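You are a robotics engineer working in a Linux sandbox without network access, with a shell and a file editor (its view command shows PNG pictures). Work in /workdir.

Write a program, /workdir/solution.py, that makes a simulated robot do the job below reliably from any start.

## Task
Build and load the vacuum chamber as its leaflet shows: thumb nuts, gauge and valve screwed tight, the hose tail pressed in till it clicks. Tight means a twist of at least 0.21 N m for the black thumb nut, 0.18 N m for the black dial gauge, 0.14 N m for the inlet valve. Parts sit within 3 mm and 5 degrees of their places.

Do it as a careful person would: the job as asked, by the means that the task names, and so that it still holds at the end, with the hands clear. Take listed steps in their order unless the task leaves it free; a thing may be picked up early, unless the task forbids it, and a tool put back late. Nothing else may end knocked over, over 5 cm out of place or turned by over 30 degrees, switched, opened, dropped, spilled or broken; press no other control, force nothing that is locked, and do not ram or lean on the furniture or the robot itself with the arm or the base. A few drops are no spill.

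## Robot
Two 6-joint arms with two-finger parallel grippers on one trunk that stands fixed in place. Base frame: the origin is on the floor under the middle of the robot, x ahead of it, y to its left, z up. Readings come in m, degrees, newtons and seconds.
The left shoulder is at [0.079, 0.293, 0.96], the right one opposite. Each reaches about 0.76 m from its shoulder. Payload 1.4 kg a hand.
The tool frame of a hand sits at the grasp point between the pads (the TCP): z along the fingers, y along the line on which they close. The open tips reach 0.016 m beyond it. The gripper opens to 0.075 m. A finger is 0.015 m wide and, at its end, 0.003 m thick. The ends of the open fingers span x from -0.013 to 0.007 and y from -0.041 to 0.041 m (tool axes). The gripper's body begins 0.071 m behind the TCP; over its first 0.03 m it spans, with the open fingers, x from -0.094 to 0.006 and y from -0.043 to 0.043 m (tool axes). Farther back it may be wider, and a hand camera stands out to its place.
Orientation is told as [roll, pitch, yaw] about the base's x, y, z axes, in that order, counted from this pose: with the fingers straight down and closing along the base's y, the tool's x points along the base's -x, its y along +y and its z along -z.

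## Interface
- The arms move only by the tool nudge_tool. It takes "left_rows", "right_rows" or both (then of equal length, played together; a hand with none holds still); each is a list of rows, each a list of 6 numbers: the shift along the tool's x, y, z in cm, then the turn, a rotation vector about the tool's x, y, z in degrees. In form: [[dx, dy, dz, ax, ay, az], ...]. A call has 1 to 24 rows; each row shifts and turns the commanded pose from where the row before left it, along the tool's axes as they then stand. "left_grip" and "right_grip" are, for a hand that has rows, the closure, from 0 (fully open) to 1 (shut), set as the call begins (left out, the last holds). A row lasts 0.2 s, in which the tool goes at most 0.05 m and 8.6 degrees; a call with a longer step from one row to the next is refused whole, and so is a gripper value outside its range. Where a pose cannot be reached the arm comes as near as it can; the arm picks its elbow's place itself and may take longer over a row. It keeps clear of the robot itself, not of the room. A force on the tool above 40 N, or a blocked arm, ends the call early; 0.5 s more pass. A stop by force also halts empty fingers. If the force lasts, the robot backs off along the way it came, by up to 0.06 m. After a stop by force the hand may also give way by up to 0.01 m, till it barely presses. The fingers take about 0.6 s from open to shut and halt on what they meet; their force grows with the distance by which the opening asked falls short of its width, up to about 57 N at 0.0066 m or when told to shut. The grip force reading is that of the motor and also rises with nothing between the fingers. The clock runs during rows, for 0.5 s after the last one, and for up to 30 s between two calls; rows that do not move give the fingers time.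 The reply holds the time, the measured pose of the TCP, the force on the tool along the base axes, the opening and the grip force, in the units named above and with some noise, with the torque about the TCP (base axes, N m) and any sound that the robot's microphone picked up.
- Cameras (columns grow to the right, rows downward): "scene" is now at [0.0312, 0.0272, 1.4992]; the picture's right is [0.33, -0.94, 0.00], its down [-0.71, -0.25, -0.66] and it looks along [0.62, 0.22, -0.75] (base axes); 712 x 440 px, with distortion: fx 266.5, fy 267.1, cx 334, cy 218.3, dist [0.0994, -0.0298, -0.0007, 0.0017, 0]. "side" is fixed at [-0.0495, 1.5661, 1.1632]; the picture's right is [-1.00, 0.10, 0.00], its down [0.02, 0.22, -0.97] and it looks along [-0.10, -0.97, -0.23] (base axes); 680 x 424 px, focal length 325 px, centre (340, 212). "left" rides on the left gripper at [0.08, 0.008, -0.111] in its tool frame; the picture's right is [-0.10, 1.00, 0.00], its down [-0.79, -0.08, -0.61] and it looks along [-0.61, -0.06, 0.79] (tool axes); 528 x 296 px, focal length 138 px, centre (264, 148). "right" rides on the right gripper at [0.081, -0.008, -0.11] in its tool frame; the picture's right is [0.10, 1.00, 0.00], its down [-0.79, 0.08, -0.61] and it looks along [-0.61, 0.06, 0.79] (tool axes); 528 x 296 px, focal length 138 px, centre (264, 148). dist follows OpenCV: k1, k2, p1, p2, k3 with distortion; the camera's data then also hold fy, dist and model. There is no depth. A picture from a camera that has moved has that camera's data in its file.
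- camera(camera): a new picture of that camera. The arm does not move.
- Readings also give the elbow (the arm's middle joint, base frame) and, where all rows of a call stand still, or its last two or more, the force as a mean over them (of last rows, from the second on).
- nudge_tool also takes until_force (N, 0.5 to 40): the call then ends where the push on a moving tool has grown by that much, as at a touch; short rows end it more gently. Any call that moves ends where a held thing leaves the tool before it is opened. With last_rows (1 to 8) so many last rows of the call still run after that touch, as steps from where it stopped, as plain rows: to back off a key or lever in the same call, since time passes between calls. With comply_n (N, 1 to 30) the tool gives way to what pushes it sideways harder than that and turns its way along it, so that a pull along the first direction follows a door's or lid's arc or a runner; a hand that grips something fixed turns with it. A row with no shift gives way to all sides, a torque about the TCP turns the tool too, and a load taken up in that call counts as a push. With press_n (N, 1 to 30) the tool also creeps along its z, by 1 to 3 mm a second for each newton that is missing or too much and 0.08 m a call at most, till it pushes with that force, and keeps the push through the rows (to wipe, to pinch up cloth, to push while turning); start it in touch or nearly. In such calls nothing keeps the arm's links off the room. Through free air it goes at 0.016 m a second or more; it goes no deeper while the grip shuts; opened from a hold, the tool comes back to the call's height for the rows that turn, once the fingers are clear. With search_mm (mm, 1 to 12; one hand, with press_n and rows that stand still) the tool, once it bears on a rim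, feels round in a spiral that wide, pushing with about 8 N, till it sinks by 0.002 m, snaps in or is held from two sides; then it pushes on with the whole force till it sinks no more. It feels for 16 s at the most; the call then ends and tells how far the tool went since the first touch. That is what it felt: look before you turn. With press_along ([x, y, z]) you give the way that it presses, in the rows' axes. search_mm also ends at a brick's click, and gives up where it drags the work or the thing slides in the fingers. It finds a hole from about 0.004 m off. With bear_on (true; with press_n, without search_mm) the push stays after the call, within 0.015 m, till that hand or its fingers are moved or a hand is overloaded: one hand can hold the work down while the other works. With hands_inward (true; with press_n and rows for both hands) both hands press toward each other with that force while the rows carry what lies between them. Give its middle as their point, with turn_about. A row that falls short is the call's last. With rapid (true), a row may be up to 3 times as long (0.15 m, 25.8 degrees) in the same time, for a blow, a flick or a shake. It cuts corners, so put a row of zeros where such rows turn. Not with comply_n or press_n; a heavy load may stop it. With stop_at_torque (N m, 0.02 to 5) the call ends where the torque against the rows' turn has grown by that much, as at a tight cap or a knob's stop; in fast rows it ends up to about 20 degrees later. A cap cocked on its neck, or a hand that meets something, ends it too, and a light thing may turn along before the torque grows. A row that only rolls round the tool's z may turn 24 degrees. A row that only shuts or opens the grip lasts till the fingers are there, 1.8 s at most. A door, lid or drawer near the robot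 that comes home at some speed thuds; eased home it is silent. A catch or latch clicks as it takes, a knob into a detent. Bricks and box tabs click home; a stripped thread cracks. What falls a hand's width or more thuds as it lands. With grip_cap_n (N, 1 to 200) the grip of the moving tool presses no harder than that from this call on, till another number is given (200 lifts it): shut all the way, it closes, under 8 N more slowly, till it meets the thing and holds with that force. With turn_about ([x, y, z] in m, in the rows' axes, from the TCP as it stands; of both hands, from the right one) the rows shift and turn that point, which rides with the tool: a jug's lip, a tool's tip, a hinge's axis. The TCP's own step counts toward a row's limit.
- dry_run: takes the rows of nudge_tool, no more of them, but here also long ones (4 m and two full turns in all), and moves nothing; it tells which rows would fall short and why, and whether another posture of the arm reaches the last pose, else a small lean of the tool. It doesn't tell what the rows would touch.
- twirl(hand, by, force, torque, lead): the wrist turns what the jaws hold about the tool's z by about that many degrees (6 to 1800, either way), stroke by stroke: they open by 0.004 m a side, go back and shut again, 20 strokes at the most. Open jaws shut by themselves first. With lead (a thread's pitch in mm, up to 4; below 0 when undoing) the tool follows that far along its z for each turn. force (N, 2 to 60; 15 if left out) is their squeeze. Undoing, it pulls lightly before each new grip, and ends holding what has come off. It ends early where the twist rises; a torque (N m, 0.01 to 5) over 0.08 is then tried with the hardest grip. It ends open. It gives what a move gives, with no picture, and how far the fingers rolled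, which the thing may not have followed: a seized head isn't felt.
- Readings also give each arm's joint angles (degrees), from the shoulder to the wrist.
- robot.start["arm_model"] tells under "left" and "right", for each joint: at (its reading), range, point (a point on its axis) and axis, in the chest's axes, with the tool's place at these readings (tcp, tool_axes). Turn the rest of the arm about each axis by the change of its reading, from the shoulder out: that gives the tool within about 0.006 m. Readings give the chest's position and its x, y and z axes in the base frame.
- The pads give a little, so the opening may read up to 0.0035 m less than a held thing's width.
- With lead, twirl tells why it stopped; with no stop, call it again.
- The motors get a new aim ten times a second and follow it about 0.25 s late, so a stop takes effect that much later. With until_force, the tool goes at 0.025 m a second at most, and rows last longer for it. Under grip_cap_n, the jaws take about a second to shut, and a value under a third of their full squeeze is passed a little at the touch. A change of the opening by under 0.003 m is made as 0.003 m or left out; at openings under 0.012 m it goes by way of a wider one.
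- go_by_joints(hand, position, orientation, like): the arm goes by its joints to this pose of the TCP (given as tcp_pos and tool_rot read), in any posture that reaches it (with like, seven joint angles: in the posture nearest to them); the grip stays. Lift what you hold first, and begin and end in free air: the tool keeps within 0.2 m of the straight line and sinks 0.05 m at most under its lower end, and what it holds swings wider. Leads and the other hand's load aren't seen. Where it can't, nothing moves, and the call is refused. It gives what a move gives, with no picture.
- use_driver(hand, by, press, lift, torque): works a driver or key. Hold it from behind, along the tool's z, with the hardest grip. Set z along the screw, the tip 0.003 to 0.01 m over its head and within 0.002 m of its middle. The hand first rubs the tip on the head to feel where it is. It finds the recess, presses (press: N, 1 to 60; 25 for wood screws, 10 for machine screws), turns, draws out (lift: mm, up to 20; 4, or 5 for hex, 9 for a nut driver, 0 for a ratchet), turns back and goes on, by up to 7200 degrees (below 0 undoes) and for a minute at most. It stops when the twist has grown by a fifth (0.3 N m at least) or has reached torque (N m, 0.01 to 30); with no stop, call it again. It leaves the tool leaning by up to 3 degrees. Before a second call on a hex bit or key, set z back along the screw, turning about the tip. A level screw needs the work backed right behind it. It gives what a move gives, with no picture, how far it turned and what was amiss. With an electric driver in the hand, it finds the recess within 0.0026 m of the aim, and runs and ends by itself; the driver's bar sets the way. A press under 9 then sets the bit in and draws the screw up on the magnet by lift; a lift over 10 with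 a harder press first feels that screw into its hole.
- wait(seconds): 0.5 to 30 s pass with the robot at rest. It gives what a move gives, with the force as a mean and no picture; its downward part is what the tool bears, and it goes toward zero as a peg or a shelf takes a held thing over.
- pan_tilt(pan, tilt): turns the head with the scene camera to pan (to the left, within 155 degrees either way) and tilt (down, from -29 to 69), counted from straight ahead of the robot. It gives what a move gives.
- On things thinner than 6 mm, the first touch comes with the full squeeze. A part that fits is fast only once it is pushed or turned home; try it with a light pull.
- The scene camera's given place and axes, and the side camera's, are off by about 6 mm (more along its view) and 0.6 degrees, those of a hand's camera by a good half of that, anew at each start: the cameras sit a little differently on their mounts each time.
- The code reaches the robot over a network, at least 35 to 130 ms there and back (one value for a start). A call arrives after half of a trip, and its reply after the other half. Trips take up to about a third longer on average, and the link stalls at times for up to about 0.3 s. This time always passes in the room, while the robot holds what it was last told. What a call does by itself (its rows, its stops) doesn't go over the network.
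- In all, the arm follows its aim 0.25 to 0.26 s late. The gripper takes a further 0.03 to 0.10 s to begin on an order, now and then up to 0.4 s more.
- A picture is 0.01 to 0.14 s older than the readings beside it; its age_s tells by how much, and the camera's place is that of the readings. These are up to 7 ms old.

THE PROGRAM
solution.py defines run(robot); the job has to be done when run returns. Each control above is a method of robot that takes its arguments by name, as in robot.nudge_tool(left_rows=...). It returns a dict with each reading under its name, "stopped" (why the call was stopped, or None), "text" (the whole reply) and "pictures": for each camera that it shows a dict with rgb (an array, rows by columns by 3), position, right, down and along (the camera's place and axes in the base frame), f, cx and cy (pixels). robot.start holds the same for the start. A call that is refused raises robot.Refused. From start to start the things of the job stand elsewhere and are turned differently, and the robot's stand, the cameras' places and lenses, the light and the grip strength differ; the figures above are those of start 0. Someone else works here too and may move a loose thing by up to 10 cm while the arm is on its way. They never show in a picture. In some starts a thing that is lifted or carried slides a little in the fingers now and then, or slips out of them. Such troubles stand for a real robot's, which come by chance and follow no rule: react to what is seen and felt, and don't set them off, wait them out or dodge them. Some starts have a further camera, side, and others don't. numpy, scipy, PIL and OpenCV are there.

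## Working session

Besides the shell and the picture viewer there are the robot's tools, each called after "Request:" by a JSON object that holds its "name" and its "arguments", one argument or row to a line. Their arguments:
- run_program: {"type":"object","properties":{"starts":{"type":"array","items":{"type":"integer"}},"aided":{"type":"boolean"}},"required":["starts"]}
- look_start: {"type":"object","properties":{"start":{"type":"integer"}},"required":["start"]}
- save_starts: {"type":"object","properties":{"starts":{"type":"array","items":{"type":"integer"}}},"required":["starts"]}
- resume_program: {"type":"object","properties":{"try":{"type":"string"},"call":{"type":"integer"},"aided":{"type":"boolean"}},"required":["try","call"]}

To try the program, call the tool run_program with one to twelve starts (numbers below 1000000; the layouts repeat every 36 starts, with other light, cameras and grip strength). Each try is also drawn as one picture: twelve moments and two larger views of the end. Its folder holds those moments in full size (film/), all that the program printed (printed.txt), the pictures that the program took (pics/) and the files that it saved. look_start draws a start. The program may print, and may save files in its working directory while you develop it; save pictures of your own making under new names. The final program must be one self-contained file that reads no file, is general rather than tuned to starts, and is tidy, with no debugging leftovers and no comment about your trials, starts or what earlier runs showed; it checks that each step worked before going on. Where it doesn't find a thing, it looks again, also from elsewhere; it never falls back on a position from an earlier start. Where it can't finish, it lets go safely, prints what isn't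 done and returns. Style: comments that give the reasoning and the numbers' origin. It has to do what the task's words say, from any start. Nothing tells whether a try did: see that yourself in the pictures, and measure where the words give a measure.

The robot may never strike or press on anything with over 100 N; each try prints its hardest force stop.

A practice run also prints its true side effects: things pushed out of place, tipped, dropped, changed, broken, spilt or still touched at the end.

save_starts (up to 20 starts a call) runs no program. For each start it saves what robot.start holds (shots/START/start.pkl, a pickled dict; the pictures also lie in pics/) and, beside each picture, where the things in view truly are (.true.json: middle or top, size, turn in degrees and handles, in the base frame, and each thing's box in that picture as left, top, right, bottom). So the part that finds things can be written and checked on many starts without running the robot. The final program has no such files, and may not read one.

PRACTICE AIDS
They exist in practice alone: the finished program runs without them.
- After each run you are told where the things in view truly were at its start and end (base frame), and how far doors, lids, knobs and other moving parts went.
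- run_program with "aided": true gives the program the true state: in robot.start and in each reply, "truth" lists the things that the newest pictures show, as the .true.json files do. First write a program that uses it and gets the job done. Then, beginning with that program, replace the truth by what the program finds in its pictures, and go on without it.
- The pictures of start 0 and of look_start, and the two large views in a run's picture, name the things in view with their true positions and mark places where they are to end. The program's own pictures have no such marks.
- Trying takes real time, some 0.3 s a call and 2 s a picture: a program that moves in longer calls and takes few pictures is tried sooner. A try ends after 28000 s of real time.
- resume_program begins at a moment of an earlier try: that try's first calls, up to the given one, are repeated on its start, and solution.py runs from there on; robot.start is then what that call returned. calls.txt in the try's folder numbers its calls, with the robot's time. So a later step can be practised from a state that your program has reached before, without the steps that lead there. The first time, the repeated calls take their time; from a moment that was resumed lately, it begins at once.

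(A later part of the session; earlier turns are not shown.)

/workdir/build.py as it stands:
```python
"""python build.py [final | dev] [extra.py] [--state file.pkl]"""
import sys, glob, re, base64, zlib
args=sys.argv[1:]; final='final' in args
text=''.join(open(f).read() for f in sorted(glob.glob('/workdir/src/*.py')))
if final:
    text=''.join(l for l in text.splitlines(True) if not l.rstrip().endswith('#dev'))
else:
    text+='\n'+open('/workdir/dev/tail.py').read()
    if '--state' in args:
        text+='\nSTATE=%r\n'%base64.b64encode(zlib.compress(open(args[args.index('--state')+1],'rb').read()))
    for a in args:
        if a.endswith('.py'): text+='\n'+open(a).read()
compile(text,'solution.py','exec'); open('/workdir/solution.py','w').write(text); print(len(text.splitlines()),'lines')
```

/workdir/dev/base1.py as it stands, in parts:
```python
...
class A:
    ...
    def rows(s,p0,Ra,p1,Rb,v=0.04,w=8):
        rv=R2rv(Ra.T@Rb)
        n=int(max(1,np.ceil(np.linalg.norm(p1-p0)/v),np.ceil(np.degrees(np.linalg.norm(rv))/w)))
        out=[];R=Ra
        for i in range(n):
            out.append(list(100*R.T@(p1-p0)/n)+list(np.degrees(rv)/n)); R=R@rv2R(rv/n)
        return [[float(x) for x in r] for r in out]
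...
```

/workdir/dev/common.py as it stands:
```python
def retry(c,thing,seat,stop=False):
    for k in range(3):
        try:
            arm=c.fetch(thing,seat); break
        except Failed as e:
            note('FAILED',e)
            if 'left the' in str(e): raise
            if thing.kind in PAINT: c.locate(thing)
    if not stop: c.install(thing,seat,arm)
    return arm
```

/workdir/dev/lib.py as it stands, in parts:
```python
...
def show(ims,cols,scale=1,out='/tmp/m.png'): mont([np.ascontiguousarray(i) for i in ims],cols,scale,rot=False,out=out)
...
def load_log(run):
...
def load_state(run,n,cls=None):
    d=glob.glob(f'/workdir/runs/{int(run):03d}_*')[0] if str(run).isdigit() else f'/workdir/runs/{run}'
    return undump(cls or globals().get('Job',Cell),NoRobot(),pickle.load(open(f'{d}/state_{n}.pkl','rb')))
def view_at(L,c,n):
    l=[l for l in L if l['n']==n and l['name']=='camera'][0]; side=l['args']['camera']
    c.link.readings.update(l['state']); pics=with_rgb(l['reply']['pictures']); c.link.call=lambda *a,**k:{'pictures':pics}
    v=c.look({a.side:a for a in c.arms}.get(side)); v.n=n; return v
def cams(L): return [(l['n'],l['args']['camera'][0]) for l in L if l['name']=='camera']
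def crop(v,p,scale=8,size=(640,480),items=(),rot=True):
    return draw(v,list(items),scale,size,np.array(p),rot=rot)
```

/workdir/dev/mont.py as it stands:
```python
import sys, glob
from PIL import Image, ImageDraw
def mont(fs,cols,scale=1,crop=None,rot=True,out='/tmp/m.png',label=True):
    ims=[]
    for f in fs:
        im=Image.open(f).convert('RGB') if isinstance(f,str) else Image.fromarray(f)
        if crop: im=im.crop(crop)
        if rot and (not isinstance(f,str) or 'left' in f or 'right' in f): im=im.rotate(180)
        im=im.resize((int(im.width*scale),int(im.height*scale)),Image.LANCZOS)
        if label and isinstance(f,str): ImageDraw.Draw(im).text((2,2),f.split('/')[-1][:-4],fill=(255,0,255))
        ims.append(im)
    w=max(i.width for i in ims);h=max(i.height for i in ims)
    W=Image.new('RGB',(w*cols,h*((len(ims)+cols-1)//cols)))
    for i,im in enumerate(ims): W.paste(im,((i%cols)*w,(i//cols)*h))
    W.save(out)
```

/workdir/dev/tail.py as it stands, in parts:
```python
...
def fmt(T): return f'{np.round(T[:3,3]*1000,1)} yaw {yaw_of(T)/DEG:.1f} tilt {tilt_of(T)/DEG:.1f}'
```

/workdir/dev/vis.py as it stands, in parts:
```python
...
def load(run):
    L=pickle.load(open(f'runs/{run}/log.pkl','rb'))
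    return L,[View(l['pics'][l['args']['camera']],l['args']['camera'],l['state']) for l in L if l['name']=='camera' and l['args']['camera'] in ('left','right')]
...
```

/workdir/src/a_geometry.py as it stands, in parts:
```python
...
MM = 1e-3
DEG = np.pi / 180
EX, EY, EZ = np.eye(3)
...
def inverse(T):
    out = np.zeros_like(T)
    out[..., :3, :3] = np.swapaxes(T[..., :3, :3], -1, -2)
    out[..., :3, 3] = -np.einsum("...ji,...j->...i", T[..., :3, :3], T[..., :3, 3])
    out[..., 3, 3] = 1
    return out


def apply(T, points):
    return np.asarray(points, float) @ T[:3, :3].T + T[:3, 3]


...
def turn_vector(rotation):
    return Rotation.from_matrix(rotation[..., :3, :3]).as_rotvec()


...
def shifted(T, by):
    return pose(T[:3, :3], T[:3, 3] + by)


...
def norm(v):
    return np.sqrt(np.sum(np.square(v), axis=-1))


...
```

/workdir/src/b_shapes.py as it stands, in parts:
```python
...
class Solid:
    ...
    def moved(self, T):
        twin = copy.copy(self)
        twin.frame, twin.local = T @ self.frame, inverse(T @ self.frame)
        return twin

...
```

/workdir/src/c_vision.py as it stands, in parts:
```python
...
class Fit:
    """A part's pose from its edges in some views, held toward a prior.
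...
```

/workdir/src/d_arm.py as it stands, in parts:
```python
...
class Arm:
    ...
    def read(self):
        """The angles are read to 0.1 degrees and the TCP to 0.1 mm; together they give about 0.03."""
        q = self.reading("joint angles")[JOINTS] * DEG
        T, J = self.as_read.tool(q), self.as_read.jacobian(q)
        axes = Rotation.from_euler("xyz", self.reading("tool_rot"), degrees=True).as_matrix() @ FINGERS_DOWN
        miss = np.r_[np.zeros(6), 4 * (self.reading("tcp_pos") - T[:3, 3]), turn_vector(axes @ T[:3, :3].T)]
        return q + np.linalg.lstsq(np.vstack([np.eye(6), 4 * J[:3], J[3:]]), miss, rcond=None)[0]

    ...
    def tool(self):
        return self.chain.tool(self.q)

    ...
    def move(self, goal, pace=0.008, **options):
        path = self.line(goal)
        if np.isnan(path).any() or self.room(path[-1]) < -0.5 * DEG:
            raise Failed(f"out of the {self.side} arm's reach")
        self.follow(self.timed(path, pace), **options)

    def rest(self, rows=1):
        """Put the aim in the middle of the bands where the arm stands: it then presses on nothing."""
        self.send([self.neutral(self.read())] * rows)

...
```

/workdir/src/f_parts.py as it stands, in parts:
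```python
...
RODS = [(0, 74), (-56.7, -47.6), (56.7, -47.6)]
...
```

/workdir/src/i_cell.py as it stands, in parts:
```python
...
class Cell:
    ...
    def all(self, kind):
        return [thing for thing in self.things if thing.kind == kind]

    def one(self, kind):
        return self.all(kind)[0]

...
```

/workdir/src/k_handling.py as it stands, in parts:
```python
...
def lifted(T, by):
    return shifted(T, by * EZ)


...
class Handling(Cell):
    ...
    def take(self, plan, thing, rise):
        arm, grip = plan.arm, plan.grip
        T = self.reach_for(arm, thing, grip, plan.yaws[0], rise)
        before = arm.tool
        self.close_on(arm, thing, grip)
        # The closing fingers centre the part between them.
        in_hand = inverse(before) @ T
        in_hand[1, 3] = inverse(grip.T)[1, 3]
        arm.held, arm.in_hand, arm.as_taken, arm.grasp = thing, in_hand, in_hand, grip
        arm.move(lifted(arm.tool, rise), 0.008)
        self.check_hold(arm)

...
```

Request:
{"name": "resume_program", "arguments": {
  "try": "023_start0",
  "call": 416
}}

```text
start 0: the program ran to its end; ended at 716 s after 11 calls; force stops 0; side effects: none; picture: runs/027_start0/film.png
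truly, at the start (base frame, m): chamber base middle [0.515, 0.11, 0.82], turned -83.0 degrees; flat black gasket middle [0.462, 0.455, 0.754], turned -86.0 degrees; red rim gasket middle [0.682, 0.48, 0.745], turned -173.0 degrees; clear chamber tube middle [0.613, 0.297, 0.795], turned 98.0 degrees; white blank cradle middle [0.496, 0.261, 0.75], turned -155.0 degrees; steel sinker weight middle [0.4, 0.31, 0.752], turned -95.0 degrees; chamber lid middle [0.621, -0.1, 0.76], turned -80.0 degrees; maple pen blank middle [0.449, -0.217, 0.785], turned -82.0 degrees; maple pen blank middle [0.455, -0.261, 0.785], turned -82.0 degrees; maple pen blank middle [0.461, -0.306, 0.785], turned -82.0 degrees; wide steel washer middle [0.363, -0.077, 0.767], turned -82.0 degrees; wide steel washer middle [0.37, -0.133, 0.767], turned -82.0 degrees; wide steel washer middle [0.378, -0.188, 0.767], turned -82.0 degrees; blue sealing ring middle [0.386, -0.244, 0.767], turned -82.0 degrees; blue sealing ring middle [0.393, -0.299, 0.767], turned -82.0 degrees; black thumb nut middle [0.343, 0.351, 0.747], turned 45.0 degrees
truly, at the end (base frame, m): chamber base middle [0.436, 0.111, 0.82], turned -79.0 degrees; flat black gasket middle [0.437, 0.111, 0.755], turned -136.0 degrees; red rim gasket middle [0.665, 0.45, 0.745], turned -178.0 degrees; clear chamber tube middle [0.435, 0.111, 0.812], turned 69.0 degrees; white blank cradle middle [0.435, 0.11, 0.763], turned 101.0 degrees; steel sinker weight middle [0.434, 0.108, 0.842], turned 100.0 degrees; chamber lid middle [0.621, -0.1, 0.76], turned -80.0 degrees; maple pen blank middle [0.431, 0.133, 0.797], turned 12.0 degrees; maple pen blank middle [0.436, 0.11, 0.797], turned 11.0 degrees; maple pen blank middle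 [0.44, 0.086, 0.797], turned 13.0 degrees; wide steel washer middle [0.362, -0.077, 0.767], turned -82.0 degrees; wide steel washer middle [0.37, -0.133, 0.767], turned -82.0 degrees; wide steel washer middle [0.378, -0.188, 0.767], turned -82.0 degrees; blue sealing ring middle [0.385, -0.244, 0.767], turned -82.0 degrees; black thumb nut middle [0.343, 0.351, 0.747], turned 45.0 degrees; black thumb nut middle [0.356, 0.23, 0.747], turned -132.0 degrees
rm=c.fetch(thing,seat); break
  File "solution.py", line 1964, in fetch
    self.go(arm, way[-1], 0.02)
    ~~~~~~~^^^^^^^^^^^^^^^^^^^^
  File "solution.py", line 1485, in go
    arm.follow(arm.timed(path, pace))
    ~~~~~~~~~~^^^^^^^^^^^^^^^^^^^^^^^
  File "solution.py", line 684, in follow
    self.send(np.vstack([*[self.aim] * wait, aims]), **options)
    ~~~~~~~~~^^^^^^^^^^^^^^^^^^^^^^^^^^^^^^^^^^^^^^^^^^^^^^^^^^
  File "solution.py", line 645, in send
    raise Failed(f"the {self.side} arm was stopped: {reply['stopped'] or 'out of reach'}")
<run_path>.Failed: the left arm was stopped: stopped in row 7 (left hand): the held thing left the tool; the commanded pose is now the measured one
```

```bash
cd /workdir && grep -v -e anchor -e CHECKP -e sight $(ls -d runs/* | tail -1)/notes.txt | cut -c1-170 | sed -n '/PLAN washer/,$p' | head -150
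```

```text
(no output)
```

```bash
cd /workdir && for r in 023 025 027; do echo $r; grep -A9 'PLAN red' runs/${r}_start0/notes.txt | head -10| cut -c1-150; done; cat > /tmp/a.py <<'E'
exec(open('/workdir/dev/lib.py').read())
for r in (23,25,27):
    L=load_log(r)
    for l in L:
        if 424<=l['n']<=431 and l['name']=='nudge_tool' and 'left_rows' in l['args']:
            s=l['state']; rows=np.array(l['args']['left_rows']); print(r,l['n'],len(rows),s['clock'],s['left_tcp_pos'],s['left_tool_rot'],s['left_opening'],s['left_finger_force'],norm(rows[:8,:3]).round(1),s['stopped'] and 'STOP')
E
python /tmp/a.py; grep -i -n -e 'left the' -e slip -e slid runs/*/calls.txt | cut -c1-200 | head
```

```text
023
 416 PLAN red gasket left 1.36 42.00 [120.   0.]
 418   sight red gasket [0.68 3.63 1.69] -0.00 0.97 0.98
 420   sight red gasket [-0.32  0.84  1.8 ] -0.00 0.98 0.82
 424   at grasp [-0.61  0.64 -0.53] [0.85 0.42 0.8 ]
 425   opening 12.70 17.0
 427   hold [0.38 0.24 0.2 ] [ 0.28  0.22 -0.  ] 0.98 0.68 12.70 [-0.18 -1.38  0.5  -0.16  0.15 -0.05]
 427 CHECKPOINT took red gasket wall 105 clock 715.00
 428    ~ stopped in row 7 (left hand): the held thing left the tool; the commanded pose is now the measured one
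 428 FAILED the left arm was stopped: stopped in row 7 (left hand): the held thing left the tool; the commanded pose is now the measured one
 434   located red gasket [657.1 447.  740. ] yaw 0.0 tilt 0.0 0.98
025
 416 PLAN red gasket left 1.36 42.00 [120.   0.]
 418   sight red gasket [0.43 4.2  1.78] -0.00 0.97 0.96
 420   sight red gasket [0.02 0.32 2.15] -0.00 0.99 0.80
 424   at grasp [-0.43  1.1  -0.56] [0.88 0.36 0.71]
 425   opening 12.70 16.4
 427   hold [0.91 0.44 0.26] [ 0.1  -0.08 -0.  ] 0.97 0.68 12.70 [-0.12 -1.12 -0.04 -0.33  0.17 -0.04]
 427 CHECKPOINT took red gasket wall 93 clock 714.10
 429   watch 3.46 False [ -10.22 -166.35  113.68]
 432     anchor left [0.32 1.15 0.09] [ 0.02  0.55 -0.02] 0.80 0.45
 432     held [-0.4  -0.09  0.08] [ 0.01  0.24 -0.  ] 0.95 0.68
027
 416 PLAN red gasket left 1.36 42.00 [120.   0.]
 418   sight red gasket [0.51 4.31 1.74] -0.00 0.97 0.96
 420   sight red gasket [-0.03  0.13  1.77] -0.00 0.99 0.82
 423   at grasp [-0.55  0.06 -0.49] [0.63 0.28 0.37]
 424   opening 12.70 16.8
 426     held [-0.1   0.    0.75] [ 0.39 -0.1  -0.04] 0.95 0.68 12.70
 426 CHECKPOINT took red gasket wall 13 clock 713.00
 427    ~ stopped in row 7 (left hand): the held thing left the tool; the commanded pose is now the measured one
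 427 FAILED the left arm was stopped: stopped in row 7 (left hand): the held thing left the tool; the commanded pose is now the measured one
 427 Traceback (most recent call last):
23 424 6 709.1 [0.6523, 0.5262, 0.7512] [1.3, -39.3, 27.1] 0.0293 0.0 [2.1 0.1 0.1 0.  0.  2.3] None
23 425 7 712.5 [0.6525, 0.5262, 0.7515] [1.1, -39.3, 27.1] 0.0127 17.0 [0. 0. 0. 0. 0. 0. 0.] None
23 426 9 715.0 [0.6505, 0.5252, 0.7695] [1.2, -38.6, 27.1] 0.0127 17.2 [2.  0.4 0.8 1.  0.7 0.4 0.  0. ] None
23 428 24 718.0 [0.6424, 0.4452, 0.8317] [1.2, -35.5, 16.1] 0.0 5.4 [1.  0.9 1.5 2.1 2.  2.  2.  2. ] STOP
23 429 4 719.8 [0.6425, 0.4452, 0.8316] [1.3, -35.5, 16.1] 0.0503 0.1 [0. 0. 0. 0.] None
23 430 20 724.5 [0.2472, 0.5454, 1.056] [-1.1, -23.2, 52.8] 0.0503 0.0 [1.4 1.6 2.6 3.6 3.5 3.5 3.5 3.5] None
25 424 6 708.2 [0.6526, 0.5268, 0.7514] [1.3, -39.4, 27.0] 0.0293 0.0 [2.  0.1 0.1 0.  0.  2.1] None
25 425 7 711.6 [0.6527, 0.5266, 0.7514] [1.2, -39.4, 26.9] 0.0127 16.4 [0. 0. 0. 0. 0. 0. 0.] None
25 426 9 714.1 [0.6486, 0.5252, 0.7696] [1.5, -38.2, 26.8] 0.0127 16.8 [1.9 0.4 0.8 1.  0.7 0.4 0.  0. ] None
25 428 24 719.8 [0.4477, 0.225, 1.0036] [-1.3, -30.0, -19.6] 0.0127 16.8 [1.1 0.9 1.5 2.1 2.  2.  2.  2. ] None
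25 429 10 722.4 [0.4461, 0.1656, 0.9215] [0.8, -39.4, -21.9] 0.0127 16.5 [1.2 3.  2.4 2.4 2.5 2.  1.7 0. ] None
27 424 7 710.5 [0.6527, 0.5254, 0.7513] [0.8, -39.3, 27.0] 0.0127 16.8 [0. 0. 0. 0. 0. 0. 0.] None
27 425 9 713.0 [0.6481, 0.5235, 0.766] [1.0, -37.8, 26.8] 0.0127 17.3 [1.9 0.4 0.8 1.  0.7 0.4 0.  0. ] None
27 427 24 716.0 [0.6438, 0.4504, 0.823] [0.6, -36.0, 17.3] 0.0 8.5 [1.1 0.9 1.5 2.1 2.1 2.1 2.1 2.1] STOP
```

```bash
cd /workdir && cat > /tmp/ed.py <<'E'
class Ed:
    def __init__(s,f): s.f='/workdir/'+f; s.s=open(s.f).read()
    def __enter__(s): return s
    def __exit__(s,t,*a):
        if t is None: open(s.f,'w').write(s.s)
    def sub(s,a,b,n=1):
        assert s.s.count(a)==n,(s.s.count(a),a); s.s=s.s.replace(a,b)
    def between(s,a,b,new):
        i=s.s.index(a); j=s.s.index(b,i) if b else len(s.s); s.s=s.s[:i]+new+s.s[j:]
E
cp /tmp/ed.py dev/ed.py; python - <<'E'
exec(open('/workdir/dev/ed.py').read())
with Ed('src/d_arm.py') as e:
    e.sub("    def rest(self, rows=1):",'''    def rise(self, by):
        """Straight up. Far out the shoulder sticks hardest, so the height is checked."""
        goal = shifted(self.tool, by * EZ)
        for _ in range(3):
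            if goal[2, 3] - self.tool[2, 3] > min(5 * MM, by / 3):
                self.move(goal)

    def rest(self, rows=1):''')
with Ed('src/k_handling.py') as e:
    e.sub("arm.move(lifted(arm.tool, rise), 0.008)","arm.rise(rise)",2)
E
sed -i "/left the' in str/d; s/            if thing.kind in PAINT: c.locate(thing)/            for a in c.arms: a.held=None\n            if thing.kind in PAINT: c.locate(thing)/" dev/common.py
python build.py dev/common.py dev/t5.py --state runs/023_start0/state_416.pkl
```

```text
2089 lines
```

Request:
{"name": "resume_program", "arguments": {
  "try": "023_start0",
  "call": 416
}}

```text
start 0: the program ran to its end; ended at 1223 s after 302 calls; force stops 0; side effects: vc nut0 on the floor; picture: runs/028_start0/film.png
truly, at the start (base frame, m): chamber base middle [0.515, 0.11, 0.82], turned -83.0 degrees; flat black gasket middle [0.462, 0.455, 0.754], turned -86.0 degrees; red rim gasket middle [0.682, 0.48, 0.745], turned -173.0 degrees; clear chamber tube middle [0.613, 0.297, 0.795], turned 98.0 degrees; white blank cradle middle [0.496, 0.261, 0.75], turned -155.0 degrees; steel sinker weight middle [0.4, 0.31, 0.752], turned -95.0 degrees; chamber lid middle [0.621, -0.1, 0.76], turned -80.0 degrees; maple pen blank middle [0.449, -0.217, 0.785], turned -82.0 degrees; maple pen blank middle [0.455, -0.261, 0.785], turned -82.0 degrees; maple pen blank middle [0.461, -0.306, 0.785], turned -82.0 degrees; wide steel washer middle [0.363, -0.077, 0.767], turned -82.0 degrees; wide steel washer middle [0.37, -0.133, 0.767], turned -82.0 degrees; wide steel washer middle [0.378, -0.188, 0.767], turned -82.0 degrees; blue sealing ring middle [0.386, -0.244, 0.767], turned -82.0 degrees; blue sealing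 ring middle [0.393, -0.299, 0.767], turned -82.0 degrees; black thumb nut middle [0.343, 0.351, 0.747], turned 45.0 degrees
truly, at the end (base frame, m): chamber base middle [0.436, 0.111, 0.82], turned -79.0 degrees; flat black gasket middle [0.437, 0.111, 0.755], turned -136.0 degrees; red rim gasket middle [0.436, 0.109, 0.866], turned 139.0 degrees; clear chamber tube middle [0.435, 0.11, 0.812], turned 69.0 degrees; white blank cradle middle [0.435, 0.109, 0.763], turned 101.0 degrees; steel sinker weight middle [0.434, 0.108, 0.842], turned 100.0 degrees; chamber lid middle [0.448, 0.112, 0.879], turned -79.0 degrees; maple pen blank middle [0.431, 0.133, 0.797], turned 12.0 degrees; maple pen blank middle [0.436, 0.11, 0.797], turned 11.0 degrees; maple pen blank middle [0.44, 0.086, 0.797], turned 13.0 degrees; wide steel washer middle [0.482, 0.128, 0.878], turned -151.0 degrees; wide steel washer middle [0.361, 0.137, 0.754], turned 126.0 degrees; wide steel washer middle [0.4, 0.046, 0.878], turned -40.0 degrees; blue sealing ring middle [0.385, -0.243, 0.767], turned -82.0 degrees; blue sealing ring middle [0.393, -0.299, 0.767], turned -82.0 degrees; black thumb nut middle [0.207, 0.206, 0.627], turned -86.0 degrees
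^^^^^^^
  File "solution.py", line 2088, in _t
    arm.set_opening(0); arm.follow(path(60,-60,-.0005),push=down*.5,at=at,wait=4,grip_cap_n=12); st('turn')
                        ~~~~~~~~~~^^^^^^^^^^^^^^^^^^^^^^^^^^^^^^^^^^^^^^^^^^^^^^^^^^^^^^^^^^^^^
  File "solution.py", line 684, in follow
    self.send(np.vstack([*[self.aim] * wait, aims]), **options)
    ~~~~~~~~~^^^^^^^^^^^^^^^^^^^^^^^^^^^^^^^^^^^^^^^^^^^^^^^^^^
  File "solution.py", line 645, in send
    raise Failed(f"the {self.side} arm was stopped: {reply['stopped'] or 'out of reach'}")
<run_path>.Failed: the left arm was stopped: stopped in row 9 (left hand): the held thing left the tool; the commanded pose is now the measured one
```

```bash
cd /workdir && f=$(ls -d runs/* | tail -1)/notes.txt; grep FAILED $f | cut -c1-150; grep -v -e anchor -e CHECKP -e sight $f | cut -c1-170 | sed -n '/PLAN washer/,$p' | head -150
```

```text
 495 PLAN washer left 0.80 24.00 [120. 150.]
 504   at grasp [-0.98  0.65 -0.74] [ 0.27 -0.97 -0.04]
 505   opening 19.90 38.6
 508     held [-0.19 -0.07 -0.14] [-0.1  -0.93 -0.  ] 0.98 0.44 19.90
 510     target [-0.09  0.1  -0.04] 0.69 0.68
 510     held [-0.26 -0.28 -0.49] [ 0.02 -0.12 -0.01] 0.87 0.44 19.70
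 512     target [ 0.07 -0.32  0.07] 0.69 0.73
 512     held [-0.32 -0.16 -0.48] [-0.06 -1.6  -0.  ] 0.79 0.44 19.70
 512     miss [-1.03  0.62] -0.01 askew 1.47 above 9.33
 516     target [-0.06 -0.14  0.  ] 0.33 0.24
 516     held [-0.28 -0.03 -0.44] [ 0.04 -1.33  0.  ] 0.57 0.44 19.60
 516     miss [0.12 0.18] -0.01 askew 0.97 above 3.51
 519     under 2.44 at [ 0.47 -0.33 -0.  ]
 520     under 2.88 at [ 1.69 -1.03 -0.  ]
 521     under 2.84 at [ 1.69 -0.19  0.  ]
 522     under 2.96 at [ 1.29 -1.49 -0.  ]
 523     under 3.15 at [ 1.21 -1.23 -0.  ]
 524     under 3.07 at [ 3.11 -1.8  -0.  ]
 525     under 3.00 at [ 1.7  -1.08 -0.  ]
 526     under 3.07 at [0.91 0.28 0.  ]
 527     under 3.12 at [ 1.13 -0.2  -0.  ]
 528     under 2.96 at [ 3.74 -1.15 -0.  ]
 529     under 3.23 at [ 2.71 -1.41 -0.  ]
 530     under 3.28 at [ 2.58 -1.69 -0.  ]
 531     under 3.50 at [ 2.32 -0.9  -0.  ]
 532     under 3.60 at [ 1.39 -0.14  0.  ]
 533     under 3.69 at [ 1.18 -0.99 -0.  ]
 534     under 3.77 at [ 1.82 -1.11 -0.  ]
 537     target [-0.22 -0.08 -0.07] 0.74 0.73
 537     held [-0.25 -0.13 -0.86] [ 0.01  1.39 -0.01] 0.60 0.44 19.50
 537     miss [-0.46  0.61] 0.01 askew 2.47 above 7.97
 540     target [-0.14 -0.21 -0.02] 0.69 0.73
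 540     held [-0.32 -0.08 -0.66] [ 0.   -0.91 -0.  ] 0.65 0.44 19.50
 540     miss [-0.42  0.26] -0.02 askew 2.19 above 8.70
 542     target [-0.12 -0.3   0.  ] 0.80 0.35
 542     held [-0.25 -0.01 -0.04] [ 0.04 -3.16  0.  ] 0.75 0.44 19.50
 542     miss [-0.64  0.27] -0.02 askew 4.29 above 4.42
 546     target [-0.1  -0.25  0.  ] 0.47 0.30
 546     held [-0.17 -0.17 -0.03] [ 0.04 -1.58 -0.  ] 0.79 0.44 19.50
 546     miss [-0.7  -0.75] 0.01 askew 1.47 above 3.74
 552     under 3.20 at [ 0.05 -0.13 -0.  ]
 553     under 3.73 at [ 2.82 -1.73 -0.  ]
 554     under 3.73 at [ 0.91 -0.96 -0.  ]
 555     under 3.63 at [ 1.05 -0.61 -0.  ]
 556     under 3.54 at [ 0.87 -0.39 -0.  ]
 557     under 3.69 at [ 1.72 -0.97 -0.  ]
 558     under 4.21 at [ 2.74 -1.25 -0.  ]
 559     under 4.30 at [ 2.64 -1.45 -0.  ]
 560     under 4.13 at [ 0.05 -0.03 -0.  ]
 561     under 4.21 at [ 0.26 -0.2  -0.  ]
 562     under 4.33 at [ 3.45 -0.77 -0.  ]
 563     under 4.40 at [ 1.62 -1.26 -0.  ]
 564     under 4.31 at [ 1.95 -0.17 -0.  ]
 565     under 4.23 at [ 0.92  0.5  -0.  ]
 566     under 4.52 at [ 0.85 -0.28 -0.  ]
 567     under 4.50 at [ 1.69 -0.53 -0.  ]
 570     target [-0.16 -0.24 -0.02] 0.66 0.62
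 570     held [-0.31 -0.37 -0.61] [-0.01  1.09 -0.02] 0.66 0.47 19.50
 570     miss [ 0.53 -0.37] 0.01 askew 2.30 above 8.14
 574     target [-0.18 -0.4   0.  ] 0.86 0.27
 574     held [-0.27 -0.13 -0.63] [ 0.06  0.68 -0.01] 0.77 0.44 19.50
 574     miss [-0.01  0.15] -0.00 askew 0.39 above 3.47
 577     under 4.73 at [0.14 0.11 0.  ]
 578     down [ 0.87 -0.27 18.1 ] [-0.27 -0.61  0.02]
 584   SITS washer [1.4  0.55 1.39] [ 0.08  0.25 -0.  ] 0.42 0.48
 584 PLAN washer left 0.81 24.00 [120. 150.]
 589   at grasp [ 0.05 -0.53  0.19] [ 0.19 -0.2  -0.3 ]
 590   opening 19.50 37.6
 594     held [-0.13 -0.11 -0.27] [-0.08  0.18  0.  ] 0.88 0.46 19.50
 596     target [-0.11 -0.12 -0.02] 0.47 0.73
 596     held [-0.32 -0.01 -0.45] [-0.05 -1.65  0.  ] 0.81 0.47 19.50
 598     target [ 0.05 -0.02  0.02] 0.98 0.43
 598     held [-0.1   0.04 -0.31] [-0.01 -0.35 -0.  ] 0.71 0.47 19.50
 598     miss [-0.49 -0.39] 0.00 askew 1.15 above 7.05
 600     target [0.15 0.36 0.  ] 0.99 0.22
 600     held [-0.3   0.12 -0.79] [-0.07 -0.67 -0.  ] 0.56 0.47 19.50
 600     miss [-0.26  1.38] 0.01 askew 1.29 above 2.08
 602     under 1.15 at [-0.12 -0.63  0.  ]
 603     under 1.52 at [ 0.65 -0.05  0.  ]
 604     under 1.89 at [ 0.56 -0.89  0.  ]
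 605     under 2.20 at [ 1.03 -0.94  0.  ]
 606     under 2.26 at [ 1.76 -1.17  0.  ]
 607     under 2.62 at [ 0.45 -0.17  0.  ]
 608     under 2.66 at [ 0.88 -0.63  0.  ]
 609     under 2.84 at [ 1.32 -0.04  0.  ]
 610     under 3.17 at [ 2.27 -0.16  0.  ]
 611     under 3.12 at [ 0.94 -0.84  0.  ]
 612     under 3.25 at [ 1.87 -0.26  0.  ]
 613     under 3.52 at [ 1.88 -0.63  0.  ]
 616     under 3.55 at [0.8 0.2 0. ]
 619     under 3.61 at [-0.17 -0.03  0.  ]
 622     under 3.88 at [ 1.47 -0.98  0.  ]
 625     under 4.00 at [ 2.85 -0.92  0.  ]
 628     target [ 0.29 -0.13  0.11] 0.87 0.73
 628     held [-0.27  0.07 -0.99] [ 0.02  2.08 -0.  ] 0.47 0.46 19.30
 628     miss [-0.31 -0.94] -0.01 askew 2.69 above 13.54
 632     target [0. 0. 0.] 0.00 0.00
 632     held [0.05 0.03 0.01] [-0.05  0.56 -0.  ] 0.47 0.46 19.30
 632     miss [0.13 0.3 ] 0.00 askew 1.29 above 0.43
 637     under 4.01 at [-0.05 -0.53 -0.  ]
 638     under 4.32 at [ 1.04 -0.77  0.  ]
 639     under 4.68 at [ 1.39 -0.41  0.  ]
 640     down [ 1.26  0.14 18.24] [-0.18 -0.8   0.06]
 642    ~ heard: thud
 645   SITS washer [-1.27  0.27 -1.31] [-0.59 -0.08  0.  ] 0.43 0.53
 645 PLAN washer right 0.98 18.00 [190. 230.]
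 651   at grasp [-0.69  0.25 -0.95] [-1.19 -0.3  -0.26]
 652   opening 20.40 38.7
 654     held [0.11 0.1  0.19] [-0.08  0.43  0.  ] 0.93 0.48 20.40
 657     target [0.17 0.15 0.05] 0.83 0.73
 657     held [0.05 0.13 0.16] [-0.05  0.18  0.  ] 0.89 0.49 20.40
 659     target [-0.08 -0.02 -0.02] 0.93 0.76
 659     held [ 0.06 -0.01  0.12] [-0.    0.38  0.  ] 0.83 0.48 20.40
 659     miss [ 1.74 -1.26] 0.01 askew 0.35 above 8.82
 663     target [ 0.09 -0.08 -0.01] 0.64 0.41
 663     held [ 0.07 -0.12  0.09] [ 0.01  0.08 -0.  ] 0.82 0.48 20.40
 663     miss [-0.79  0.87] 0.01 askew 0.83 above 3.89
 667     under 12.71 at [1.54 1.2  0.  ]
 668     down [0.86 0.54 6.11] [-0.1  -0.17  0.04]
 673   SITS washer [0.53 0.36 0.56] [ 0.5  -0.13  0.  ] 0.56 0.54
 673 PLAN nut left 0.74 18.00 [100. 150.]
 681   at grasp [ 0.03 -0.03 -0.21] [-0.44 -0.43 -0.13]
 682   opening 28.80 21.6
 684     held [ 0.53 -0.06  0.05] [0.01 2.19 0.  ] 0.84 0.58 28.80
 688     target [-0.01 -0.21  0.02] 0.80 0.73
 688     held [ 0.58 -0.05 -0.02] [0.02 2.02 0.  ] 0.84 0.58 28.80
 690     target [-0.13 -0.26 -0.01] 0.65 0.73
 690     held [ 0.51 -0.07  0.07] [0.02 2.16 0.  ] 0.84 0.58 28.80
 690     miss [-0.16  0.23] 0.00 askew 0.43 above 13.85
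 692     target [ 0.01  0.03 -0.  ] 0.00 0.22
 692     held [ 0.51 -0.02 -0.02] [0.01 1.62 0.  ] 0.85 0.58 28.80
 692     miss [-0.09  1.47] -0.00 askew 0.79 above 3.21
 692   watch 2.57 False [-194.22  -87.23   44.9 ]
 700     under -0.49 at [ 0.03 -0.28  0.  ]
 701     under -0.18 at [-0.35  0.72  0.  ]
 702     under 0.13 at [-0.82  0.44  0.  ]
 703     under 0.38 at [-0.42  0.5   0.  ]
 704     under 0.75 at [-0.35  0.25  0.  ]
 705     under 1.04 at [ 0.39 -0.09  0.  ]
 708 room [-4, 17, 25, 33, 39, 42, 43, 41, 36, 29, 21, 12, -8]
 709 ccw [ 0.85  2.15 -7.2 ] [ 0.3   2.04 -1.21  2.01  0.09  4.  ] 28.80 [-0.48 -0.13 -0.62] 1204.90
 710 cw [ 0.56 -0.09 -9.41] [-0.78  1.74 -1.2   1.99 -0.61 -0.49] 28.60 [-0.03 -0.05  0.01] 1210.00
 712 pull [ 9.1  -5.84 19.33] [-0.79 -0.39 -1.3   0.7  -1.27 -1.14] 28.60 [ 0.   -0.02  0.  ] 1211.50
 714 push [-1.59  0.39 -1.32] [-0.23  3.03  1.15 -0.44  1.11  1.07] 28.60 [-0.01  0.02 -0.07] 1213.10
 715 back [-5.65  3.43 -4.29] [-0.41  0.56 -0.96 -0.92 -0.54  1.23] 41.60 [-0.18  0.01 -0.18] 1218.70
 718    ~ heard: thud | stopped in row 9 (left hand): the held thing left the tool; the commanded pose is now the measured one
 718 Traceback (most recent call last):
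  File "solution.py", line 2025, in run
    try: f(robot)
         ~^^^^^^^
```

```bash
cd /workdir && cat > /tmp/a.py <<'E'
exec(open('/workdir/dev/lib.py').read())
L=load_log(28); ims=[]; c=load_state(28,516,Handling); l=c.arms[0]
for k in (508,512,516,537,542,546,570,574,598,600,628,632):
    v=view_at(L,c,k); T=l.tool@l.as_taken
    ims.append(crop(v,T[:3,3],10,(400,330),[]))
show(ims,4)
E
python /tmp/a.py >/dev/null
```

```text
(no output)
```

View /tmp/m.png

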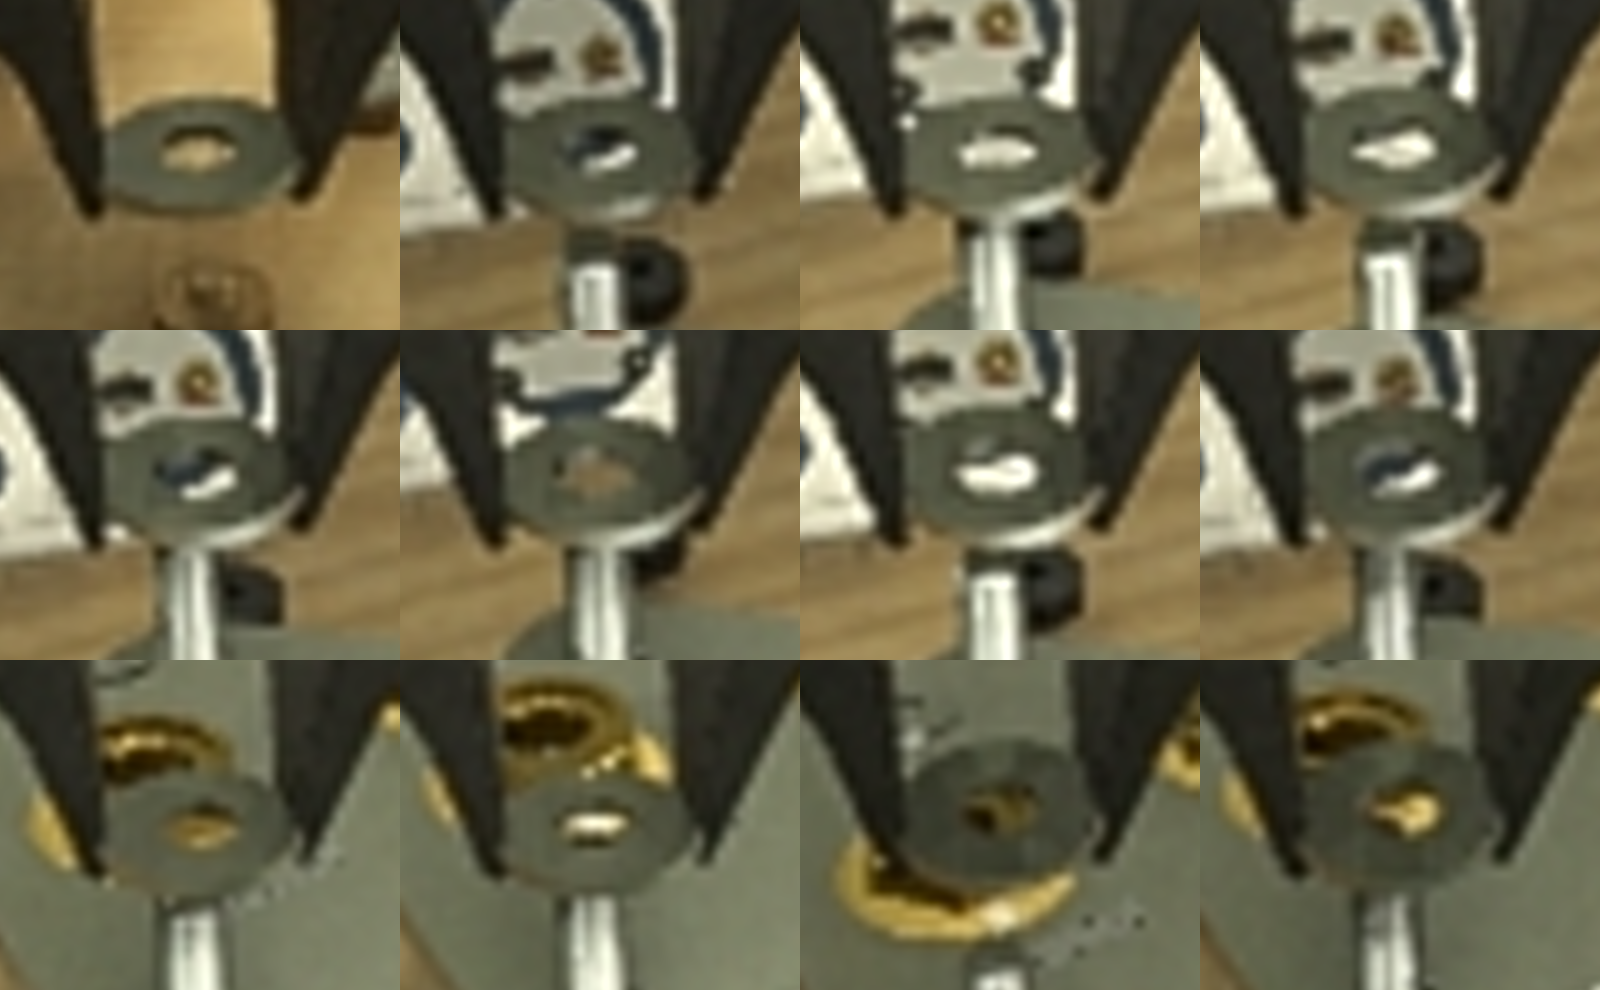

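```bash
cd /workdir && python - <<'E'
import json,glob
for t in json.load(open(glob.glob('shots/0/pics/*scene.true.json')[0]))['things']:
    print(t['name'],t.get('size'),t['centre'],t['foot_top_z'])
E
cat > /tmp/a.py <<'E'
exec(open('/workdir/dev/lib.py').read())
L=load_log(28); ims=[]; print([x for x in cams(L) if 495<x[0]<505 or 584<x[0]<590 or 645<x[0]<652])
c=load_state(28,495,Handling); tray=c.one('tray'); print(fmt(tray.T),[fmt(w.T) for w in c.all('washer')])
for n,s in [x for x in cams(L) if 495<x[0]<505 or 584<x[0]<590 or 645<x[0]<652]:
    v=view_at(L,c,n); on=[t for t in c.things if t.kind in('washer','ring','gauge','valve','tail')]
    if n>584: on=on[1:]
    if n>645: on=on[1:]
    solids=tray.solids+[s.moved(inverse(tray.T)@t.T) for t in on for s in t.solids]
    f=Fit([v],solids,tray.T,(5,5,5,1,1,1),(),(6,5,4,3,2,1.5,1.5)); w=on[0].T
    print(n,s,(apply(f.T@inverse(tray.T),w[:3,3])-w[:3,3])*1000,turn_vector(f.T@inverse(tray.T))/DEG,f.match,f.seen)
    f2=Fit([v],on[0].solids,f.T@inverse(tray.T)@w,(10,10,10,.4,.4,1)); print('    alone',(f2.T[:3,3]-w[:3,3])*1000,f2.match,np.sqrt(np.diag(np.linalg.inv(f2.information)))[:3]*1000)
    if n in(499,501,647,649): ims.append(crop(v,w[:3,3],3,(800,500),[(solids,f.T)]))
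show(ims,2)
E
python /tmp/a.py
```

```text
chamber base [0.176, 0.176, 0.16] [0.515, 0.11, 0.82] [0.74, 0.9]
flat black gasket [0.12, 0.12, 0.004] [0.462, 0.455, 0.754] [0.752, 0.756]
red rim gasket [0.12, 0.12, 0.01] [0.682, 0.48, 0.745] [0.74, 0.75]
clear chamber tube [0.108, 0.108, 0.11] [0.613, 0.297, 0.795] [0.74, 0.85]
white blank cradle [0.075, 0.03, 0.02] [0.496, 0.261, 0.75] [0.74, 0.76]
steel sinker weight [0.078, 0.03, 0.024] [0.4, 0.31, 0.752] [0.74, 0.764]
chamber lid [0.141, 0.151, 0.016] [0.621, -0.1, 0.76] [0.752, 0.768]
maple pen blank [0.02, 0.02, 0.08] [0.449, -0.217, 0.785] [0.745, 0.825]
maple pen blank [0.02, 0.02, 0.08] [0.455, -0.261, 0.785] [0.745, 0.825]
maple pen blank [0.02, 0.02, 0.08] [0.461, -0.306, 0.785] [0.745, 0.825]
wide steel washer [0.022, 0.022, 0.002] [0.363, -0.077, 0.767] [0.766, 0.768]
wide steel washer [0.022, 0.022, 0.002] [0.37, -0.133, 0.767] [0.766, 0.768]
wide steel washer [0.022, 0.022, 0.002] [0.378, -0.188, 0.767] [0.766, 0.768]
blue sealing ring [0.02, 0.02, 0.003] [0.386, -0.244, 0.767] [0.766, 0.769]
blue sealing ring [0.02, 0.02, 0.003] [0.393, -0.299, 0.767] [0.766, 0.769]
black thumb nut [0.03, 0.03, 0.015] [0.343, 0.351, 0.747] [0.74, 0.755]
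[(499, 'l'), (501, 'l'), (586, 'l'), (588, 'l'), (647, 'r'), (649, 'r')]
[ 377.6 -184.2  740.7] yaw -81.8 tilt 0.0 ['[361.8 -74.  766.6] yaw -81.8 tilt 0.0', '[ 369.7 -129.1  766.6] yaw -81.8 tilt 0.0', '[ 377.6 -184.2  766.7] yaw -81.8 tilt 0.0']
499 l [-0.04 -1.69  0.91] [-0.27  0.31  0.34] 0.6942035351598483 0.4803646563814867
    alone [ 5.28 -9.49 -4.9 ] 0.9203112158478123 [2.37 1.15 1.96]
501 l [ 0.08 -1.71  1.05] [-0.28  0.47  0.43] 0.704211796476971 0.4846153846153846
    alone [ 3.98 -7.61 -2.96] 0.956146325372584 [2.02 0.97 1.57]
586 l [-1.08 -2.16  1.89] [-0.68  0.14 -0.11] 0.7063300578584585 0.554074074074074
    alone [ 3.02 -8.46 -2.8 ] 0.9300259479434193 [2.21 1.08 1.89]
588 l [-0.71 -1.88  2.07] [-0.72  0.29 -0.02] 0.7056125124582747 0.5575352635486266
    alone [ 2.4  -7.09 -1.45] 0.9622852856525417 [2.03 1.01 1.6 ]
647 r [ 1.17 -0.99  0.32] [ 0.13  0.62 -0.16] 0.8298288979709032 0.6522435897435898
    alone [ 5.14  0.4  -3.81] 0.8660784428252993 [0.49 1.96 1.92]
649 r [ 1.58 -1.58  0.03] [ 0.27  0.56 -0.16] 0.7927158569494884 0.6696070569366479
    alone [ 4.36 -0.7  -2.87] 0.87486688994316 [0.41 1.66 1.55]
```

View /tmp/m.png

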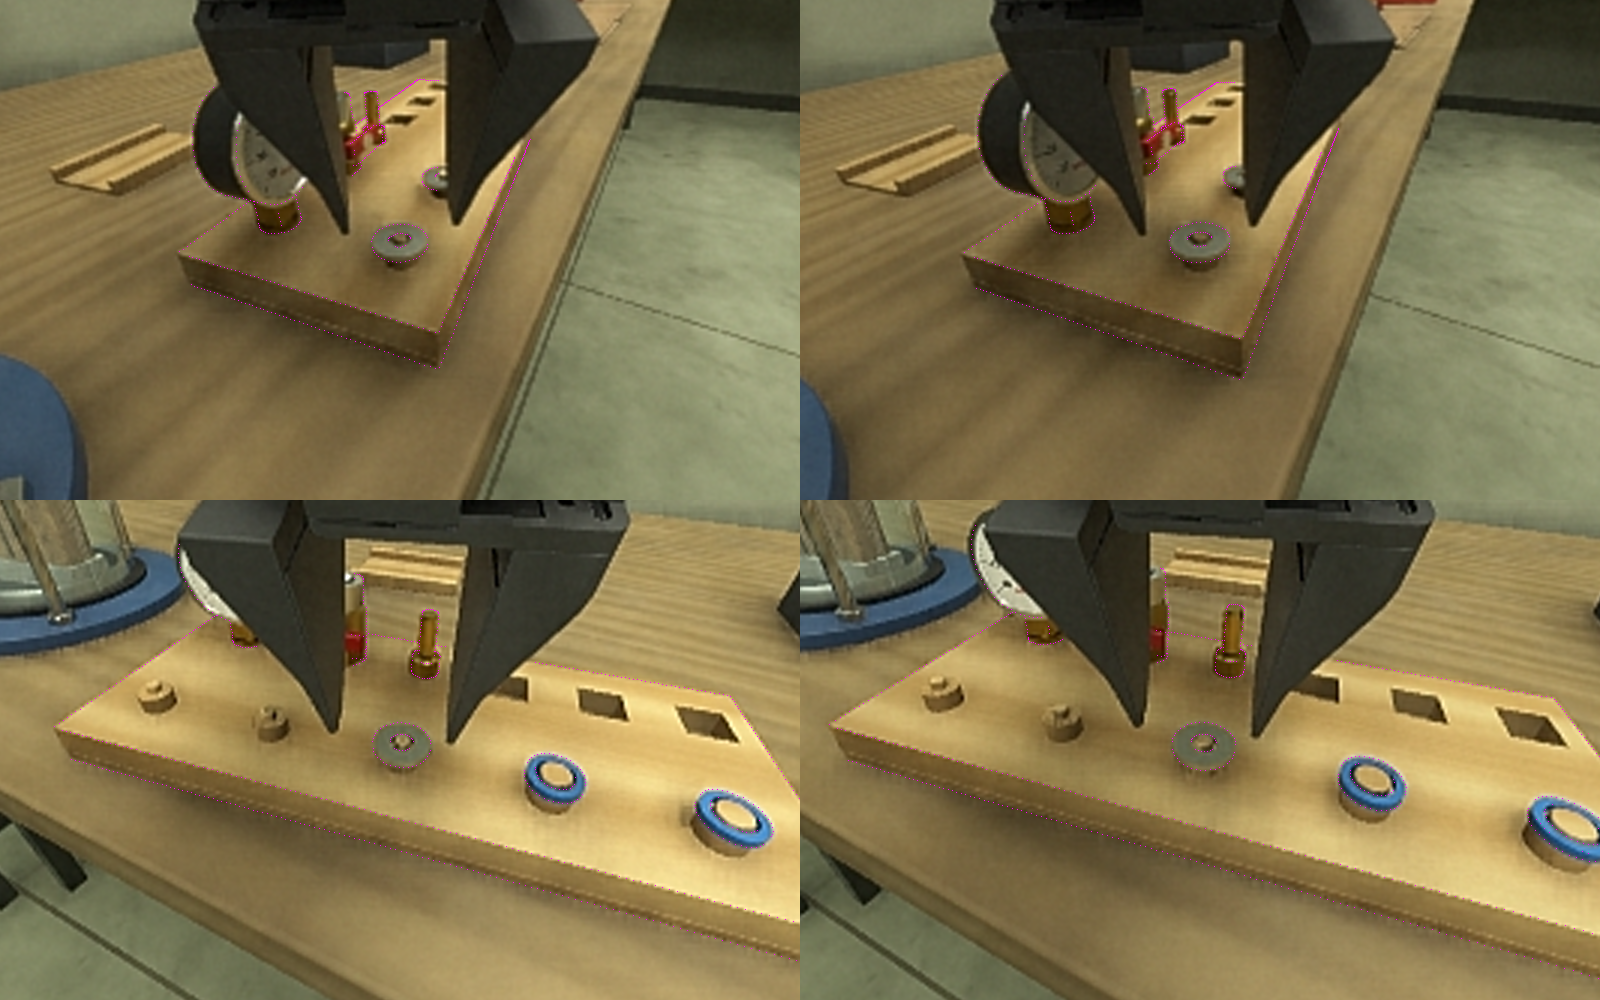

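```bash
cd /workdir && cat > /tmp/a.py <<'E'
exec(open('/workdir/dev/lib.py').read())
L=load_log(28); ims=[]; print([x for x in cams(L) if 686<x[0]])
c=load_state(28,706,Handling); base=c.one('base'); rod=apply(base.T,np.r_[RODS[1],158]*MM)
for n,s in [x for x in cams(L) if 689<x[0]][:8]:
    v=view_at(L,c,n); ims.append(crop(v,rod,8,(400,400),[]))
show(ims,4)
E
python /tmp/a.py; ls runs/028_start0 | tail -4
```

```text
[(688, 'l'), (690, 'l'), (692, 'l'), (707, 'l'), (708, 'r'), (711, 'r'), (713, 'r'), (716, 'l'), (717, 'r')]
state_673.pkl
state_684.pkl
state_689.pkl
state_706.pkl
```

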